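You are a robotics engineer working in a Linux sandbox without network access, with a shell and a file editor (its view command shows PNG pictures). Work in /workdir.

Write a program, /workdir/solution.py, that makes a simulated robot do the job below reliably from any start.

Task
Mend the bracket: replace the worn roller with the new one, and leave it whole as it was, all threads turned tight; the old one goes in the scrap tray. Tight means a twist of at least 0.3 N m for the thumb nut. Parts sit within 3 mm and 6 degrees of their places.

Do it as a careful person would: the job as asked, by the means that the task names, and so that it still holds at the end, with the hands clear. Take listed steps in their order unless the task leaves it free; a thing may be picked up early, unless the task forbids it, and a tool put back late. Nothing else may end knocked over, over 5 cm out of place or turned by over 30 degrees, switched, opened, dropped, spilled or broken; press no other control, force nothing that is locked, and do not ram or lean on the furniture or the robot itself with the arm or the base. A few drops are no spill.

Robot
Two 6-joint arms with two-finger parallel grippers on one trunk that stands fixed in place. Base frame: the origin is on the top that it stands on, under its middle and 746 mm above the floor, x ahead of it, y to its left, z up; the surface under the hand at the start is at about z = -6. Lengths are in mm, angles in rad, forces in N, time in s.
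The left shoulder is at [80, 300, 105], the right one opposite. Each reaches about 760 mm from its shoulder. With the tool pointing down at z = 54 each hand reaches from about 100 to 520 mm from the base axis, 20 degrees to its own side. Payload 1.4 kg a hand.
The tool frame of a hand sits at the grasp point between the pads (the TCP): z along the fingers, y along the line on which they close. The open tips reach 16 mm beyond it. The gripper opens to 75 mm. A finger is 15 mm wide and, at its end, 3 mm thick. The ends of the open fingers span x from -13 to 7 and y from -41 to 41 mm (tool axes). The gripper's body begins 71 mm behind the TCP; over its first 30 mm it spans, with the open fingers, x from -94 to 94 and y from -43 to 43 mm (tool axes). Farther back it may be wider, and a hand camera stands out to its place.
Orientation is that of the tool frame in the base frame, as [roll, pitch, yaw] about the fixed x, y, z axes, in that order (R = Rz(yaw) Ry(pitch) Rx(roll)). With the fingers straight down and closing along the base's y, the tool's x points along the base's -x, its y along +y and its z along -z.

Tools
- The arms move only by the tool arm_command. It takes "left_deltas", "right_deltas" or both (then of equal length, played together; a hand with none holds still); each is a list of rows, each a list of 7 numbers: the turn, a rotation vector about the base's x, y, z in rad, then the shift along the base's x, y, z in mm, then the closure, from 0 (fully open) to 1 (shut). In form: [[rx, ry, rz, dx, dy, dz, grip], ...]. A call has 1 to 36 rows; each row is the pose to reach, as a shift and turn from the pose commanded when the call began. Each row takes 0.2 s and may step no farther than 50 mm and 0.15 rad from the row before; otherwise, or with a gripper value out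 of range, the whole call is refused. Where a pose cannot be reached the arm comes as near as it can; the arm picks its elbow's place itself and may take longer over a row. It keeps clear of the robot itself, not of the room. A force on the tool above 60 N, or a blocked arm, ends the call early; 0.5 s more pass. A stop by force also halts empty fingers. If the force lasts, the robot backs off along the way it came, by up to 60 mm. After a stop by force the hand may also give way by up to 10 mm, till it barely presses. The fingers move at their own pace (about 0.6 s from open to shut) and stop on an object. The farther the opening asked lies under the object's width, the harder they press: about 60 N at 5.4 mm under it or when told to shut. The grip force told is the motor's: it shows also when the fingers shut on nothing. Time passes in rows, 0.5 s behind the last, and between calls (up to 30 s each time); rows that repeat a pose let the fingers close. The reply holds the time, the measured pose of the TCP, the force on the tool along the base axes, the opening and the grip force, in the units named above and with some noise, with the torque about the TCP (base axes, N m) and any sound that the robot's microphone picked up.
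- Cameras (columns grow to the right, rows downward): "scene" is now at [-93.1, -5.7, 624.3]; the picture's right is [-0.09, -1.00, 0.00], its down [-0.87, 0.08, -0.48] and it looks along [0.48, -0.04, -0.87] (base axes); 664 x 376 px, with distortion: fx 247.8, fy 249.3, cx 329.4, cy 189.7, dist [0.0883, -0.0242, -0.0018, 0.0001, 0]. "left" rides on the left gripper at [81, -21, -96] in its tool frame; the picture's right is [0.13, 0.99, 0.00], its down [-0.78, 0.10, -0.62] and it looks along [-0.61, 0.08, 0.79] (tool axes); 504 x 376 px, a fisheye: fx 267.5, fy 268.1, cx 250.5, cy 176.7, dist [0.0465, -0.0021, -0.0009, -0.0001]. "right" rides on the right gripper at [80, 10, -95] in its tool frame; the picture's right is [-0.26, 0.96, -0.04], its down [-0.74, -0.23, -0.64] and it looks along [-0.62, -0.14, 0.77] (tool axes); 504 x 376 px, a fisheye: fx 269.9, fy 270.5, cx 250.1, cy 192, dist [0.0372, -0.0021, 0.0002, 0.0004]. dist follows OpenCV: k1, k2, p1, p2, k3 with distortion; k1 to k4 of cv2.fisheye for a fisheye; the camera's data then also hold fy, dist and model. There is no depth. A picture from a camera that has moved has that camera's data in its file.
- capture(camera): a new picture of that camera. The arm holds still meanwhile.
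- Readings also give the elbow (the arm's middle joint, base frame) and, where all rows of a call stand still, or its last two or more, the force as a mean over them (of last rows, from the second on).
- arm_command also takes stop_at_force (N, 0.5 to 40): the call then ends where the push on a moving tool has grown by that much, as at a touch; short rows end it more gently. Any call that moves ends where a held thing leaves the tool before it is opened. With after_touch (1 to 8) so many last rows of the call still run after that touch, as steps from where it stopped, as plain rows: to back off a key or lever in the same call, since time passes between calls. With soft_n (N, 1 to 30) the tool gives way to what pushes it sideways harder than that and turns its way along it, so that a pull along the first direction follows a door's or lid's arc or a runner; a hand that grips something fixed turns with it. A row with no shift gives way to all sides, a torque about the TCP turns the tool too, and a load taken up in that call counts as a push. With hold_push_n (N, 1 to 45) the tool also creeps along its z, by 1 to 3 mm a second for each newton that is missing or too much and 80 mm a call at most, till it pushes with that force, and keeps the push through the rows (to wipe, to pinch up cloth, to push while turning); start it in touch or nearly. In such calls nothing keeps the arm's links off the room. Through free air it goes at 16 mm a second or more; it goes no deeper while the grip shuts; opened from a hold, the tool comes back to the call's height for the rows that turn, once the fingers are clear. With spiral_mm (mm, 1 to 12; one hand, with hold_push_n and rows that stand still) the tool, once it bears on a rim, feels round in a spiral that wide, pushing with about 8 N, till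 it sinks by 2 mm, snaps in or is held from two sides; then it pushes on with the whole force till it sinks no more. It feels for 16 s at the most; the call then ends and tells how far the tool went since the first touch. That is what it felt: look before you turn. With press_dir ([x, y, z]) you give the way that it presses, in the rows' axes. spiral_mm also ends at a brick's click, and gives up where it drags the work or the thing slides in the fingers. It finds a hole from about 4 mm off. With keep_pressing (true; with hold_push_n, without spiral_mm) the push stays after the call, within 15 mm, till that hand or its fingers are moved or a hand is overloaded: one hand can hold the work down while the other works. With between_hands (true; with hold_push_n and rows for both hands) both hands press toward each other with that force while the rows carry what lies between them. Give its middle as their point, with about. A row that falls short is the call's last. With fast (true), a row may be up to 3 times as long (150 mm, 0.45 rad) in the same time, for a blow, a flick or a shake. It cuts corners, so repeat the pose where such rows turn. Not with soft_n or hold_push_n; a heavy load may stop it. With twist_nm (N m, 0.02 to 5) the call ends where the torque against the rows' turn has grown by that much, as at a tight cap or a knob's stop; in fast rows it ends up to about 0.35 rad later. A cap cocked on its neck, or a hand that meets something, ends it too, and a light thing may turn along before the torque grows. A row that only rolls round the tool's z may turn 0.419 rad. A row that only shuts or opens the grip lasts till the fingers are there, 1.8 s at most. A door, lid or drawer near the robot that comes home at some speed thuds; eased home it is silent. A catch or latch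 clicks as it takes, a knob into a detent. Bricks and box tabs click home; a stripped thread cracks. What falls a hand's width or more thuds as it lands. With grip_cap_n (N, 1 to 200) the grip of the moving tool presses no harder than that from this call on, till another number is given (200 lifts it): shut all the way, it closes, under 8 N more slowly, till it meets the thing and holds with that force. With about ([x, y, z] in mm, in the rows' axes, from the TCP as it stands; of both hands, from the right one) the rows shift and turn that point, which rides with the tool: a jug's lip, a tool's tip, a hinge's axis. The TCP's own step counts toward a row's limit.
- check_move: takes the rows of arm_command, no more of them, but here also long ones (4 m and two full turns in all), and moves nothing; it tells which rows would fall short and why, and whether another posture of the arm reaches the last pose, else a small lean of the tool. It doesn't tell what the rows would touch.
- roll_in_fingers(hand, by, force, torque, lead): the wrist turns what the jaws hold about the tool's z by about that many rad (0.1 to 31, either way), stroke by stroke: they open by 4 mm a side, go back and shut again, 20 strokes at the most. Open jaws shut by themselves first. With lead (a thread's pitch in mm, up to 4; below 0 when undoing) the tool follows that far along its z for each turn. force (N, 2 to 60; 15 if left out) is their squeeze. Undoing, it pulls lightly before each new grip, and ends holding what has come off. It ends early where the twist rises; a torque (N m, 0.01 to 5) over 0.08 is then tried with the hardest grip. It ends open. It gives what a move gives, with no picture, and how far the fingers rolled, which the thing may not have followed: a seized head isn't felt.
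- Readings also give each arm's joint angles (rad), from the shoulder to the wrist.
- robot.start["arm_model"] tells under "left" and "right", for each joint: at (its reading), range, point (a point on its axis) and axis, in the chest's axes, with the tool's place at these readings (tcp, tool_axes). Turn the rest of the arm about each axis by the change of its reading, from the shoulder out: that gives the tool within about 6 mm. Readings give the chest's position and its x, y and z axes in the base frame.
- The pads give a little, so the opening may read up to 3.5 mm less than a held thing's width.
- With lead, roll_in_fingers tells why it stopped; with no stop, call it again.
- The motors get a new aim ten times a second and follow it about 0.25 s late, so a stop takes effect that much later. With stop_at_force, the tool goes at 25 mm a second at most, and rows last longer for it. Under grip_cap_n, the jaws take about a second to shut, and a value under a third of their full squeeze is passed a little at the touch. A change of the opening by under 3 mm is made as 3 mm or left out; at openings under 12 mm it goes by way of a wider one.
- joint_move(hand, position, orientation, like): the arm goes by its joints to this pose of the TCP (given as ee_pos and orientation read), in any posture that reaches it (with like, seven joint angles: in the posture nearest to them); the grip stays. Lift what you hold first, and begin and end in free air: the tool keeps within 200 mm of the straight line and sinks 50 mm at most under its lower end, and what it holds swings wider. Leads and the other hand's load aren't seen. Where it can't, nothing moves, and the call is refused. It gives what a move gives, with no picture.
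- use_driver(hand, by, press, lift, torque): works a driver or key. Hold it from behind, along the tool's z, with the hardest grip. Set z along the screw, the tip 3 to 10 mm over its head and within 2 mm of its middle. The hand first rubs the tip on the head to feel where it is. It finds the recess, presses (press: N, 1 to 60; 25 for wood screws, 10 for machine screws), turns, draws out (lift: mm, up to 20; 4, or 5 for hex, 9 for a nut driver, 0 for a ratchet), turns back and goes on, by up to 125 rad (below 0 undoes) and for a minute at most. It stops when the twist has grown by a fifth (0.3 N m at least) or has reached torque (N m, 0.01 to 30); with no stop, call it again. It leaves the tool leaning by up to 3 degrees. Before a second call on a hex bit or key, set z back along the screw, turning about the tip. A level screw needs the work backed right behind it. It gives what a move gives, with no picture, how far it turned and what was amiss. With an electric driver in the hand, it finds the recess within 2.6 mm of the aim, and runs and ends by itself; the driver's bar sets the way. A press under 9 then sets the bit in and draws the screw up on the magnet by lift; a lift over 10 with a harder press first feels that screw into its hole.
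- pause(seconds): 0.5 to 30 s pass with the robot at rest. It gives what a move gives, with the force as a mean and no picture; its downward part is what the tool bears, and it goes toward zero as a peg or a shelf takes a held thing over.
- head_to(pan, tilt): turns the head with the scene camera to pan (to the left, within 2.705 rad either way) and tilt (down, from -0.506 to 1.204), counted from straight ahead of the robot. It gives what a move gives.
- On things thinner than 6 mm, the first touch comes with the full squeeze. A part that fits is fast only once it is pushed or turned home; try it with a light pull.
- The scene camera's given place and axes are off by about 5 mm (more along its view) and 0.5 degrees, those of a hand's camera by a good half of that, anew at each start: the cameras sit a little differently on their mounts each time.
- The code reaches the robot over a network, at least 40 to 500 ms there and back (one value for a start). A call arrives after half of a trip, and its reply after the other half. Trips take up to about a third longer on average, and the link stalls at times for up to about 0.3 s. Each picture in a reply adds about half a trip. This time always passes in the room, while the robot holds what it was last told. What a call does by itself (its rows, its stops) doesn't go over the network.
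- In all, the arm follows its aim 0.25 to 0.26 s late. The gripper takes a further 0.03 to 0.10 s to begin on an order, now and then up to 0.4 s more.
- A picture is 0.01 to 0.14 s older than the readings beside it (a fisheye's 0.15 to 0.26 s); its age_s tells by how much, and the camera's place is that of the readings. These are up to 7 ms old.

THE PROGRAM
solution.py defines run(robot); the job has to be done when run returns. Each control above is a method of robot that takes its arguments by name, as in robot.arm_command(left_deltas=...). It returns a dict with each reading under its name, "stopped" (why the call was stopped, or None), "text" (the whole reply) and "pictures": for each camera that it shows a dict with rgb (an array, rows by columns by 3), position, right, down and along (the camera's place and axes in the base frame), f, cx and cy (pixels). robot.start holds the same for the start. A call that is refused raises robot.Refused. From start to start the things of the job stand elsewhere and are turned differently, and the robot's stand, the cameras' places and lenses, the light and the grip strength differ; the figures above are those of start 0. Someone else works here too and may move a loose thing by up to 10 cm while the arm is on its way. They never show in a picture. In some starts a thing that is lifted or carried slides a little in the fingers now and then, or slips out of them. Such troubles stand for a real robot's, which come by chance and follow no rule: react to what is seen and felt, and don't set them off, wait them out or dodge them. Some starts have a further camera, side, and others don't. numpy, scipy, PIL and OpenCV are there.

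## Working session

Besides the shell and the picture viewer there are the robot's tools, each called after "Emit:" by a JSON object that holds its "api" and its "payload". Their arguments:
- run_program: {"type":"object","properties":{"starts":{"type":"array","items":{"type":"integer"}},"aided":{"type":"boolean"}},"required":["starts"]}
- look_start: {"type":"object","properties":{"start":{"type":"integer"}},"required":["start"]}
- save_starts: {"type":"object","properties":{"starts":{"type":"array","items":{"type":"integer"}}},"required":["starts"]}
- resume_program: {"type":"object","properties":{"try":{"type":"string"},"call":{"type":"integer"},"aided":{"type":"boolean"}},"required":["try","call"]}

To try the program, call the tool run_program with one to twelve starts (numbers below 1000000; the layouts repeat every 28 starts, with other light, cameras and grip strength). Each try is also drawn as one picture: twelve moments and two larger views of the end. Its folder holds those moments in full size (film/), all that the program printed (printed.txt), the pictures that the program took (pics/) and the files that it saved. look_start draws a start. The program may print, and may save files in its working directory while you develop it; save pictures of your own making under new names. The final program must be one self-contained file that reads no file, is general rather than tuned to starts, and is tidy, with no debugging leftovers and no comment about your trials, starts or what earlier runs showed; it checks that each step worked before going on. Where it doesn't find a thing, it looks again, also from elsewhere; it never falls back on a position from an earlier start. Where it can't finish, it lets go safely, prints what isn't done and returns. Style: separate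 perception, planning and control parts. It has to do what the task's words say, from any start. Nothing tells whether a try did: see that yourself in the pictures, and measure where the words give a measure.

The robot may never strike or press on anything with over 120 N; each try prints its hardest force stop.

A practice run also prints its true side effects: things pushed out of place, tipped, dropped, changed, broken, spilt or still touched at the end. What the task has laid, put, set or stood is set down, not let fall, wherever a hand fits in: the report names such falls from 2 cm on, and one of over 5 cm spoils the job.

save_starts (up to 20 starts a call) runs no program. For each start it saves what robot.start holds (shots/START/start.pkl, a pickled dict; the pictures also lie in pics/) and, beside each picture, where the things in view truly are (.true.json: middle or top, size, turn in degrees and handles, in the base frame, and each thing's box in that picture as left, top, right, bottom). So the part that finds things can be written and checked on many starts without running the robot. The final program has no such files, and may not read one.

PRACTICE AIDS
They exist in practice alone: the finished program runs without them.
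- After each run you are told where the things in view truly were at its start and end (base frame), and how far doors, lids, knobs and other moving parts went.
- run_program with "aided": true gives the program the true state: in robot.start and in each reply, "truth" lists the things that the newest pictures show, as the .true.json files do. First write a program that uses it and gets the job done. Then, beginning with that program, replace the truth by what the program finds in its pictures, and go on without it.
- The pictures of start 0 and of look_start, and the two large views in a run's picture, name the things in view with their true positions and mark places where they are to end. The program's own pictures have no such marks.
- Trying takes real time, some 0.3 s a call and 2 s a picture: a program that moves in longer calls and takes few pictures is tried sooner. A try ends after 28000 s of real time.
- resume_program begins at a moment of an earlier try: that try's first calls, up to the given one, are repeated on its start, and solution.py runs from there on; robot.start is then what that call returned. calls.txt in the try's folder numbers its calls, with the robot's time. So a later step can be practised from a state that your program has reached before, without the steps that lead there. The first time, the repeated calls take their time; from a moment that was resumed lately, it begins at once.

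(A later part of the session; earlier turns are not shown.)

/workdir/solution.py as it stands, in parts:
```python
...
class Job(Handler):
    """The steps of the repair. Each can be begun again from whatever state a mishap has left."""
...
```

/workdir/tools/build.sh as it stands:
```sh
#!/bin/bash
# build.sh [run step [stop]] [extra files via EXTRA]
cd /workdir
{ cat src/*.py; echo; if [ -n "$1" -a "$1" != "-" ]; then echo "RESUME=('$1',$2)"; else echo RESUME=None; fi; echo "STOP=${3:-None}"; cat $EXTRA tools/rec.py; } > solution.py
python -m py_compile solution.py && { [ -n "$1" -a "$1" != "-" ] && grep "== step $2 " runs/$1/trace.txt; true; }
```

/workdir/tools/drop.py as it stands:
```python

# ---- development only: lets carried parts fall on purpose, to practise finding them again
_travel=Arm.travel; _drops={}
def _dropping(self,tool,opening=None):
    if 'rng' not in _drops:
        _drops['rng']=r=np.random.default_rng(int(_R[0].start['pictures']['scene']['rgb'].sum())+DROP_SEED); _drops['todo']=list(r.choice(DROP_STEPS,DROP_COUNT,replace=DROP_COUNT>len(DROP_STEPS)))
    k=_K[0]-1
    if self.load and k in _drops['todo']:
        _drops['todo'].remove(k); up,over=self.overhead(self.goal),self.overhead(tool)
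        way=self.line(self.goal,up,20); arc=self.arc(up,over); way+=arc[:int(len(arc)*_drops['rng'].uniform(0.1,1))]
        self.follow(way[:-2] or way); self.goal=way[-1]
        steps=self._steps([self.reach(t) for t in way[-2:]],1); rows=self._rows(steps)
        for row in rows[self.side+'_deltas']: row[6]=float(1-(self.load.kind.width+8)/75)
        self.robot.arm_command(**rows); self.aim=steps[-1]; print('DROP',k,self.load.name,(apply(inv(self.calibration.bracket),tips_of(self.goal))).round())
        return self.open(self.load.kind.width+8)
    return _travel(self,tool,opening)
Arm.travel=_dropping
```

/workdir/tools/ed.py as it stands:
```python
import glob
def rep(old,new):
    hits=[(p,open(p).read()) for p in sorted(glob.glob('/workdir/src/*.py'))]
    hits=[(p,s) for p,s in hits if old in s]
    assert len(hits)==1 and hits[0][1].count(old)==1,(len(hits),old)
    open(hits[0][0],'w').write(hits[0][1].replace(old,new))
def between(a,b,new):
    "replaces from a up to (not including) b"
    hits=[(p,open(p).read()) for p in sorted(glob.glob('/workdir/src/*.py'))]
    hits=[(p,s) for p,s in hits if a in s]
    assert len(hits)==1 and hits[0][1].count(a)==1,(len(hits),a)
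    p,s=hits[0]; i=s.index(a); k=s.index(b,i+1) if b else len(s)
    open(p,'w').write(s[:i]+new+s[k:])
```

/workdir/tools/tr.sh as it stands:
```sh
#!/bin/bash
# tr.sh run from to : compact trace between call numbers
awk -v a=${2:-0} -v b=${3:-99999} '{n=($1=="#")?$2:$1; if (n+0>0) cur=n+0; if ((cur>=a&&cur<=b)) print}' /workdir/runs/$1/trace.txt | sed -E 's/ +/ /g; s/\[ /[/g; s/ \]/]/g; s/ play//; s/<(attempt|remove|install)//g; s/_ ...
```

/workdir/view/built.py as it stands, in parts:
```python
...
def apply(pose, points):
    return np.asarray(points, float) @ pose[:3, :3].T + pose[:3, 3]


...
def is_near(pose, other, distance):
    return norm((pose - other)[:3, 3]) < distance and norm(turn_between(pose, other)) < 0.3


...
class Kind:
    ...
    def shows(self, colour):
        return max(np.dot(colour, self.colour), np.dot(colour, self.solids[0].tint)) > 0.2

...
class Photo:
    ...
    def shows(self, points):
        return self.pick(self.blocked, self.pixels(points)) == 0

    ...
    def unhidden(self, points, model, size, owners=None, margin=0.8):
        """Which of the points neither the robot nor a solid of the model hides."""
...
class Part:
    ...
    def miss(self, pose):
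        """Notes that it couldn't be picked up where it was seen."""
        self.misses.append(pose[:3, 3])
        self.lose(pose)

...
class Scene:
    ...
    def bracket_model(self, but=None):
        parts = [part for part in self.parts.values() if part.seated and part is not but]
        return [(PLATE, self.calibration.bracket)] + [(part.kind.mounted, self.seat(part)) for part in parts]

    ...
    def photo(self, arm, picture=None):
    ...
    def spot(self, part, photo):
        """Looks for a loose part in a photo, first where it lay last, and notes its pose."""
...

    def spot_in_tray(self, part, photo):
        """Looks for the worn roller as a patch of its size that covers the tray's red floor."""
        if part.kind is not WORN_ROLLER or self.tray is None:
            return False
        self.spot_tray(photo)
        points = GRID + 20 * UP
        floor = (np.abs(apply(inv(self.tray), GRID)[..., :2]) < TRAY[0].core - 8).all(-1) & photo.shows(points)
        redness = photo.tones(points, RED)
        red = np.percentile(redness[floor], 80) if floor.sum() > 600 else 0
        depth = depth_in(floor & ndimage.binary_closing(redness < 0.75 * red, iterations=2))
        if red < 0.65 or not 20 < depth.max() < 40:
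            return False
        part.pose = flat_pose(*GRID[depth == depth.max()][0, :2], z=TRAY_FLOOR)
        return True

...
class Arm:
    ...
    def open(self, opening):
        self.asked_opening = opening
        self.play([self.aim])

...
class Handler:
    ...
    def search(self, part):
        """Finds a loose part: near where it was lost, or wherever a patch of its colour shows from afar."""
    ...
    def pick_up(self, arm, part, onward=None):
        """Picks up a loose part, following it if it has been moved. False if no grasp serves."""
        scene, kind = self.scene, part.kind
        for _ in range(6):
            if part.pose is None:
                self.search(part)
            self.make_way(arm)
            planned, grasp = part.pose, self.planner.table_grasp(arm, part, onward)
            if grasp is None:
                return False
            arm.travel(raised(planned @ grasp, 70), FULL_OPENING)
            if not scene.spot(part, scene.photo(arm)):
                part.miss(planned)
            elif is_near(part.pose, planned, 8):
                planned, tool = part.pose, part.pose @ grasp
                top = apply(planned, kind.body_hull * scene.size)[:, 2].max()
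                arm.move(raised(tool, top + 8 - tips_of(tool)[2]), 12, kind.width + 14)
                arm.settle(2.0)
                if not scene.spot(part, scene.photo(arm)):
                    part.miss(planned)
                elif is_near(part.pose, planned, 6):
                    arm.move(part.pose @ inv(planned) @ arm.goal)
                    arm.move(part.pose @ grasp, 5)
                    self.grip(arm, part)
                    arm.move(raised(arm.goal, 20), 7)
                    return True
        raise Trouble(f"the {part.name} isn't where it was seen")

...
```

View /workdir/view/a.png

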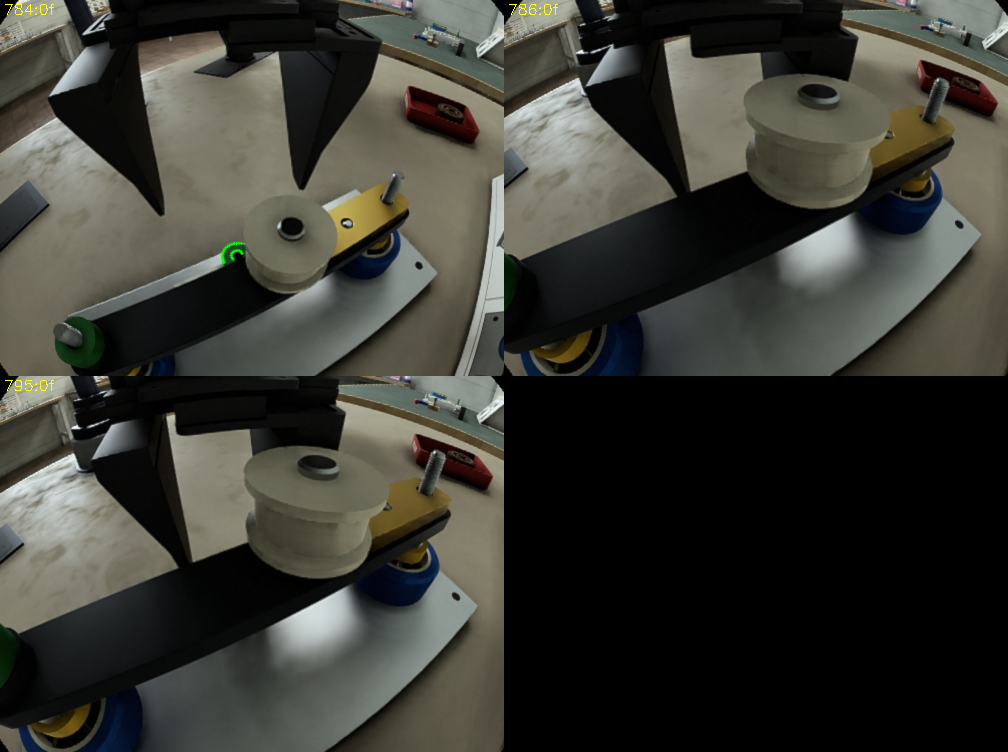

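```bash
cd /workdir && grep -n "def unhidden" -A16 src/d_photo.py; grep -n "def shows" -A8 src/d_photo.py; tools/tr.sh 028_start223 100 400 | grep -v 'fit<fits' | grep -E 'spot .* True|DROP|While|check_move' | cut -c1-250 | head -14
```

```text
113:    def unhidden(self, points, model, size, owners=None, margin=0.8):
114-        """Which of the points neither the robot nor a solid of the model hides."""
115-        clear, number = self.shows(points), 0
116-        for solids, pose in model:
117-            back = inv(pose)
118-            eye = apply(back, self.camera[:3, 3]) / size
119-            local = apply(back, points) / size
120-            for solid in solids:
121-                asked = clear if owners is None else clear & (owners != number)
122-                if not solid.is_mark:
123-                    clear[np.flatnonzero(asked)[solid.hides(eye, local[asked], margin)]] = False
124-                number += 1
125-        return clear
126-
127-    def edges(self, model, size, others=()):
128-        """The model's visible edge points, with their outward normals in the picture and tints."""
129-        columns = []
106:    def shows(self, points):
107-        return self.pick(self.blocked, self.pixels(points)) == 0
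108-
109-    def tones(self, points, colour):
110-        """How much of a colour the picture has at each point."""
111-        return np.log(self.pick(self.rgb, self.pixels(points)) + 12) @ colour
112-
113-    def unhidden(self, points, model, size, owners=None, margin=0.8):
114-        """Which of the points neither the robot nor a solid of the model hides."""
DROP 0 thumb nut [73. -194. 165.]
While trying to take off the thumb nut: the thumb nut slipped out of the fingers
 152 spot thumb nut True [170.9 -323.8 12.9]
 # 153 check_move ["right hand would fall short: row 7, 8 (row 7: the arm would meet the robot's body; short by 18.0 mm and 0.0 rad; no clear posture reaches the last pose from here; it does
 # 154 check_move ["right hand would fall short: row 5, 6 (row 5: the arm would meet the robot's body; short by 15.0 mm and 0.0 rad; no clear posture reaches the last pose from here; it does
While trying to take off the thumb nut: the thumb nut is out of reach
 161 spot thumb nut True [170.3 -324.7 13.3]
 # 162 check_move ["right hand would fall short: row 3, 4 (row 3: the arm would meet the robot's body; short by 26.0 mm and 0.0 rad; no clear posture reaches the last pose from here; it does
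 # 163 check_move ["right hand would fall short: row 8, 9 (row 8: the arm would meet the robot's body; short by 10.0 mm and 0.0 rad; no clear posture reaches the last pose from here; it does
While trying to take off the thumb nut: the thumb nut is out of reach
 189 spot thumb nut True [423.7 -147.1 48.3]
While trying to take off the thumb nut: the thumb nut is out of reach
 195 spot thumb nut True [425.6 -158.1 61.8]
While trying to take off the thumb nut: the thumb nut is out of reach
```

```bash
cd /workdir && tools/tr.sh 028_start222 100 960 | grep -v 'fit<fits' | grep -E 'spot thumb|DROP 1|While.*nut|== step 1[67]' | cut -c1-150 | head -30
```

```text
 124 spot thumb nut True [274.1 -318.7 -1.5]
 249 spot thumb nut True [312.3 -364.8 -1.7]
== step 16 fit the thumb nut call 739 t 1183.5 size 0.9848 bracket [373.76 -211.37 -72.12]
 742 spot thumb nut True [312.4 -365.2 -1.9]
 745 spot thumb nut True [312.8 -365.7 -2.]
DROP 16 thumb nut [84. -122. 160.]
While trying to fit the thumb nut: the thumb nut slipped out of the fingers
 757 spot thumb nut True [237.7 -247.6 -0.9]
 760 spot thumb nut True [238. -248.3 -1.3]
 762 spot thumb nut True [237.6 -248.9 -1.9]
== step 17 fit the thumb nut call 904 t 1494.9 size 0.9861 bracket [373.92 -211.25 -72.14]
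 907 spot thumb nut True [309. -363.7 -1.4]
 911 spot thumb nut True [308.7 -363.9 -1.6]
 913 spot thumb nut True [308.5 -364.4 -2.]
DROP 17 thumb nut [64. -134. 170.]
While trying to fit the thumb nut: the thumb nut slipped out of the fingers
 924 spot thumb nut True [295.3 -346.3 -1.6]
 927 spot thumb nut True [294.9 -345.9 -1.8]
 929 spot thumb nut True [295.4 -346.3 -1.7]
```

```bash
cd /workdir && python - <<'EOF'
import sys; sys.path.insert(0,'tools')
from ed import rep
rep('''    def spot_in_tray(self, part, photo):''','''    def is_gone(self, part, photo):
        """Looks once more at a loose part. It doesn't count as gone where the bracket hides its place."""
        hull = apply(part.pose, part.kind.hull * self.size)
        hidden = photo.shows(hull) & ~photo.unhidden(hull, self.bracket_model()[1:], self.size)
        return hidden.mean() < 0.6 and not self.spot(part, photo)

    def spot_in_tray(self, part, photo):''')
rep('''            if not scene.spot(part, scene.photo(arm)):
                part.miss(planned)
            elif is_near(part.pose, planned, 8):''','''            if scene.is_gone(part, scene.photo(arm)):
                part.miss(planned)
            elif is_near(part.pose, planned, 8):''')
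rep('''                if not scene.spot(part, scene.photo(arm)):
                    part.miss(planned)''','''                if scene.is_gone(part, scene.photo(arm)):
                    part.miss(planned)''')
EOF
python tools/unused.py; cat tools/onetry.py; tools/build.sh 028_start218 10
```

```text
unused ['_', '__init__', 'run']
2330 lines; long: []
ATTEMPTS=2
def _gu(s,undone): print('Not done',undone[0])
Job.give_up=_gu
== step 10 fit the retaining ring call 596 t 1180.6 size 0.9885 bracket [ 341.2  -129.62  -43.68]
```

Emit:
{"api": "resume_program", "payload": {"try": "028_start218", "call": 596}}

```text
start 218: the program ran to its end; ended at 2540 s after 712 calls; force stops 0; side effects: none; picture: runs/029_start218/film.png
truly, at the start (base frame, mm): bracket plate middle [339.0, -129.0, 47.0], turned -44.0 degrees; new roller middle [684.0, -276.0, 5.0], turned 130.0 degrees; roller middle [407.0, -194.0, 29.0], turned -44.0 degrees; nylon spacer middle [407.0, -194.0, 55.0], turned -44.0 degrees; axle brace middle [339.0, -129.0, 71.0], turned -44.0 degrees; idler arm middle [302.0, -93.0, 89.0], turned -44.0 degrees; damping bush middle [407.0, -194.0, 84.0], turned -44.0 degrees; retaining ring middle [272.0, -64.0, 45.0], turned -44.0 degrees; retaining ring middle [407.0, -194.0, 45.0], turned -44.0 degrees; thumb nut middle [272.0, -64.0, 99.0], turned 61.0 degrees; thumb nut middle [407.0, -194.0, 99.0], turned -44.0 degrees; worn roller middle [272.0, -64.0, 29.0], turned -44.0 degrees; scrap top [285.0, 239.0, -3.0], turned -58.0 degrees; scrap tray middle [285.0, 239.0, 7.0], turned -58.0 degrees; leaflet middle [571.0, 16.0, 131.0], turned -59.0 degrees
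truly, at the end (base frame, mm): bracket plate middle [339.0, -129.0, 47.0], turned -44.0 degrees; new roller middle [272.0, -64.0, 29.0], turned -153.0 degrees; roller middle [407.0, -195.0, 29.0], turned -44.0 degrees; nylon spacer middle [272.0, -64.0, 55.0], turned -44.0 degrees; nylon spacer middle [407.0, -195.0, 55.0], turned -44.0 degrees; axle brace middle [339.0, -129.0, 71.0], turned -44.0 degrees; idler arm middle [303.0, -94.0, 89.0], turned -44.0 degrees; damping bush middle [272.0, -64.0, 84.0], turned -26.0 degrees; damping bush middle [407.0, -194.0, 84.0], turned -120.0 degrees; retaining ring middle [272.0, -64.0, 45.0], turned -28.0 degrees; retaining ring middle [407.0, -195.0, 45.0], turned -44.0 degrees; thumb nut middle [272.0, -64.0, 98.0], turned -41.0 degrees; thumb nut middle [407.0, -195.0, 99.0], turned -144.0 degrees; worn roller middle [290.0, 240.0, 9.0], turned 40.0 degrees; scrap top [285.0, 239.0, -3.0], turned -58.0 degrees; scrap tray middle [285.0, 239.0, 7.0], turned -58.0 degrees
While trying to fit the retaining ring: the retaining ring doesn't snap on this way up
While trying to fit the retaining ring: the retaining ring doesn't snap on this way up
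The roller is replaced and both thumb nuts are tight.
['== step 18 take the hands clear call 1307 t 2534.9 size 0.98']
real 2409 cpu 56
```

```bash
cd /workdir; grep '^== step 1[01]' runs/029_start218/trace.txt | cut -c1-70; tools/tr.sh 029_start218 596 900 | grep -v 'fit<fits' | grep -E 'spot retain|While|shut<grip|gauge.*part|heard' | sed -E 's/ F \[[^]]*\]//' | cut -c1-150 | awk '$1+0<860' | head -70
```

```text
== step 10 fit the retaining ring call 596 t 0 size 0.9885 bracket [ 3
== step 11 fit the spacer call 869 t 1631.7 size 0.9887 bracket [ 341.
 599 spot retaining ring True [253.7 -257.1 -2.7]
 601 spot retaining ring True [254.4 -256. -2.1]
 605 [shut<grip<pick_up] r tips [24.7 -152.7 0.8] Tz 0.0 g 34.5 o 26.6
 608 gauge True r tips [-94.6 -0.5 127.2] Tz 0.0 g 34.0 o 26.6 part [-94.4 -1.3 124.4]
 610 gauge True r tips [-95. 0. 120.1] Tz 0.0 g 34.3 o 26.6 part [-94.8 -0.9 117.4]
 655 [shut<grip<take_off] r tips [-96.2 -0.3 51.3] Tz 0.01 g 34.8 o 26.6
 666 gauge True r tips [24.2 -156.5 21.9] Tz -0.02 g 33.7 o 26.5 part [24.6 -156.1 18.4]
 672 spot retaining ring True [252.2 -257.7 -1.8]
While trying to fit the retaining ring: the retaining ring doesn't snap on this way up
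 676 spot retaining ring True [252.3 -253.9 5.9]
 678 spot retaining ring True [253. -253.1 7.]
 684 [shut<grip<pick_up] r tips [22.8 -148.8 4.8] Tz 0.0 g 38.8 o 25.4
 690 gauge True r tips [-129. -101.7 29.4] Tz 0.01 g 38.3 o 25.4 part [-131. -101.3 34.1]
 696 spot retaining ring True [189.4 -126.8 -1.1]
 700 spot retaining ring True [188.1 -126.6 -1.5]
 702 spot retaining ring True [187.8 -125.5 -1.6]
 706 [shut<grip<pick_up] r tips [-115. -104.1 0.7] Tz 0.01 g 34.3 o 25.9
 709 gauge True r tips [-96.4 0.7 125.8] Tz 0.0 g 33.9 o 25.9 part [-96.2 0.2 123.4]
 711 gauge True r tips [-95.7 0.8 117.4] Tz -0.01 g 33.8 o 25.9 part [-95.5 0.3 115.]
 753 [shut<grip<take_off] r tips [-95.1 0.3 50.7] Tz 0.03 g 33.9 o 25.6
 764 gauge True r tips [25.1 -156.3 20.8] Tz 0.02 g 33.3 o 25.6 part [24.9 -156.8 17.9]
 770 spot retaining ring True [253. -257.5 -1.7]
While trying to fit the retaining ring: the retaining ring doesn't snap on this way up
 774 spot retaining ring True [253.5 -253.9 5.9]
 776 spot retaining ring True [254. -253.3 6.9]
 781 [shut<grip<pick_up] r tips [21.9 -149.6 4.6] Tz 0.02 g 34.2 o 26.5
 787 gauge True r tips [-128.2 -102.3 29.7] Tz -0.02 g 34.2 o 26.5 part [-130.1 -101.9 33.7]
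 793 spot retaining ring True [178.9 -112.3 16.8]
 797 spot retaining ring True [177.8 -113.7 16.2]
 799 spot retaining ring False 
 803 spot retaining ring True [175.9 -113.5 14.1]
 806 spot retaining ring True [175.8 -111.2 13.3]
 808 spot retaining ring True [174.5 -110.7 11.8]
 811 [shut<grip<pick_up] r tips [-133.1 -104.1 9.] Tz 0.03 g 34.2 o 25.9
 817 gauge True r tips [-100.3 -111.5 23.2] Tz 0.01 g 34.7 o 25.9 part [-105.3 -111.2 22.1]
 823 spot retaining ring True [192.8 -141.4 0.2]
 827 spot retaining ring True [191.5 -141.5 -0.6]
 829 spot retaining ring True [191.7 -140.3 -1.3]
 835 [shut<grip<pick_up] r tips [-101.8 -113. 0.8] Tz -0.02 g 34.2 o 26.0
 838 gauge True r tips [-96.3 -0.6 124.9] Tz 0.02 g 34.3 o 26.0 part [-96.1 -0.7 122.6]
 840 gauge True r tips [-95.9 0.2 118.4] Tz -0.01 g 34.3 o 26.0 part [-95.7 0.1 116.]
 # 863 arm_command ['heard: snap']
```

```bash
cd /workdir && python - <<'EOF'
import glob,re
for d in sorted(glob.glob('runs/0[012]*')):
    try: L=open(d+'/trace.txt').read().split('\n')
    except: continue
    if int(d[5:8])<16: continue
    step=None; lastdrop=-99
    for i,l in enumerate(L):
        if l.startswith('== step'): step=l.split()[2]
        if l.startswith('DROP'): lastdrop=i
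        if l.startswith('While') and 'slipped' in l and i-lastdrop>6:
            prev=[x for x in L[max(0,i-8):i] if 'tips' in x]
            a=re.search(r'tips \[[^]]*\]',prev[-1])[0] if prev else ''
            c=re.search(r'\[[a-z_<]*\]',prev[-2])[0] if len(prev)>1 else ''
            print(d[5:],step,l.split(': ')[1][4:-27],re.sub(' +',' ',a),c)
EOF
```

```text
016_start37 12 axle brace tips [ 41.6 -35.5 135. ] [move<pick_up<fetch]
016_start51 4 idler arm tips [-69.1 1.5 94.8] [shut<grip<take_off]
018_start107 3 bush tips [-143.8 -202.3 9.8] [move<set_down<lay_aside]
018_start78 13 idler arm tips [ 107.5 -261.8 20.4] [shut<grip<pick_up]
020_start33 4 idler arm tips [-70.2 0.3 96.9] [shut<grip<take_off]
020_start34 12 axle brace tips [ 285.6 -304.8 95.4] [move<pick_up<fetch]Traceback (most recent call last):
  File "<stdin>", line 13, in <module>
TypeError: 'NoneType' object is not subscriptable
```

```bash
cd /workdir && cat > tools/slips.py <<'EOF'
import glob,re,sys
for d in sorted(glob.glob('runs/0*')):
    try: L=open(d+'/trace.txt').read().split('\n')
    except: continue
    if int(d[5:8])<int(sys.argv[1]): continue
    step=None; lastdrop=-99
    for i,l in enumerate(L):
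        if l.startswith('== step'): step=l.split()[2]
        if l.startswith('DROP'): lastdrop=i
        if l.startswith('While') and 'slipped' in l and i-lastdrop>6:
            prev=[x for x in L[max(0,i-8):i] if 'tips' in x]
            a=re.search(r'tips \[[^]]*\]',prev[-1])[0] if prev else ''
            c=re.search(r'\[[a-z_<]*\]',prev[-2]) if len(prev)>1 else ''
            print(d[5:],step,l.split(': ')[1][4:-27],re.sub(' +',' ',a),c and c[0],'OK' if any('is replaced' in x for x in L) else [x[:34] for x in L if x.startswith('Not done')])
EOF
python tools/slips.py 16
```

```text
016_start37 12 axle brace tips [ 41.6 -35.5 135. ] [move<pick_up<fetch] ['Not done: fit the axle brace; fit ']
016_start51 4 idler arm tips [-69.1 1.5 94.8] [shut<grip<take_off] ['Not done: take off the axle brace;']
018_start107 3 bush tips [-143.8 -202.3 9.8] [move<set_down<lay_aside] OK
018_start78 13 idler arm tips [ 107.5 -261.8 20.4] [shut<grip<pick_up] OK
020_start33 4 idler arm tips [-70.2 0.3 96.9] [shut<grip<take_off] OK
020_start34 12 axle brace tips [ 285.6 -304.8 95.4] [move<pick_up<fetch] OK
020_start35 5 axle brace tips [380.2 -59.3 14.6] None ['Not done: fit the bush; fit the bu']
020_start35 8 worn roller tips [-176. -276.8 100.8] [move<pick_up<fetch] ['Not done: fit the bush; fit the bu']
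020_start35 14 bush tips [100.1 -18. 137.9] [move<pick_up<fetch] ['Not done: fit the bush; fit the bu']
021_start36 15 bush tips [ 197.7 -113.4 6.7] [shut<grip<pick_up] OK
022_start163 7 retaining ring tips [422.8 -21.7 181.8] [travel<go_to_rest<plate_held] OK
022_start44 10 retaining ring tips [129.2 126.4 141.7] [move<pick_up<fetch] OK
022_start45 12 axle brace tips [ 252.9 -291.5 22.4] [shut<grip<pick_up] OK
022_start52 8 worn roller tips [-94.3 -0.5 68.3] [move<draw_off<take_off] OK
022_start52 9 new roller tips [ 374.1 -225.9 123.5] [move<pick_up<fetch] OK
022_start54 6 spacer tips [ 14.7 -104.8 21.4] [travel<lay_aside<remove] OK
023_start59 5 axle brace tips [ 98.6 -162.4 136.2] [move<draw_off<take_off] ['Not done: fit the new roller; fit ']
027_start200 12 axle brace tips [ 285.2 -234.3 133.6] [move<pick_up<fetch] OK
027_start203 5 axle brace tips [ 0.5 0.5 81.3] [shut<grip<take_off] OK
027_start208 15 bush tips [ 158. -161.7 20. ] [shut<grip<pick_up] OK
027_start209 3 bush tips [285.2 60.4 74.5] [travel<lay_aside<remove] OK
027_start210 4 idler arm tips [ -70.6 -109.6 141.3] [move<draw_off<take_off] OK
027_start210 9 new roller tips [-90.1 0.5 51. ] [push_to<slide_down<put_on_post] OK
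027_start211 6 spacer tips [218. 264.2 144.6] [move<draw_off<take_off] OK
027_start211 7 retaining ring tips [-222.1 -329.7 193.5] [travel<go_to_rest<plate_held] OK
028_start214 1 thumb nut tips [ 60. -169.4 126.5] [move<pick_up<fetch] ['Not done: fit the spacer; fit the ']
028_start214 8 worn roller tips [-323.8 -105. 30.6] [shut<grip<pick_up] ['Not done: fit the spacer; fit the ']
028_start220 14 bush tips [143.6 -41.7 20.6] [shut<grip<pick_up] OK
```

```bash
cd /workdir && cat > /tmp/x.py <<'EOF'
DROP_SEED=0; DROP_STEPS=[4,4,5,5]; DROP_COUNT=4
ATTEMPTS=5
def _gu(s,undone): print('Not done',undone[0])
Job.give_up=_gu
EOF
EXTRA="/tmp/x.py tools/drop.py" tools/build.sh - 0 6; tail -c 300 solution.py | head -3; grep -n "^STOP\|^RESUME" solution.py
```

```text
s.pkl','wb')); print('real',round(_time.time()-t),'cpu',round(_time.process_time()))
Arm.sounds=""
Handler.holding=False
2331:RESUME=None
2332:STOP=6
```

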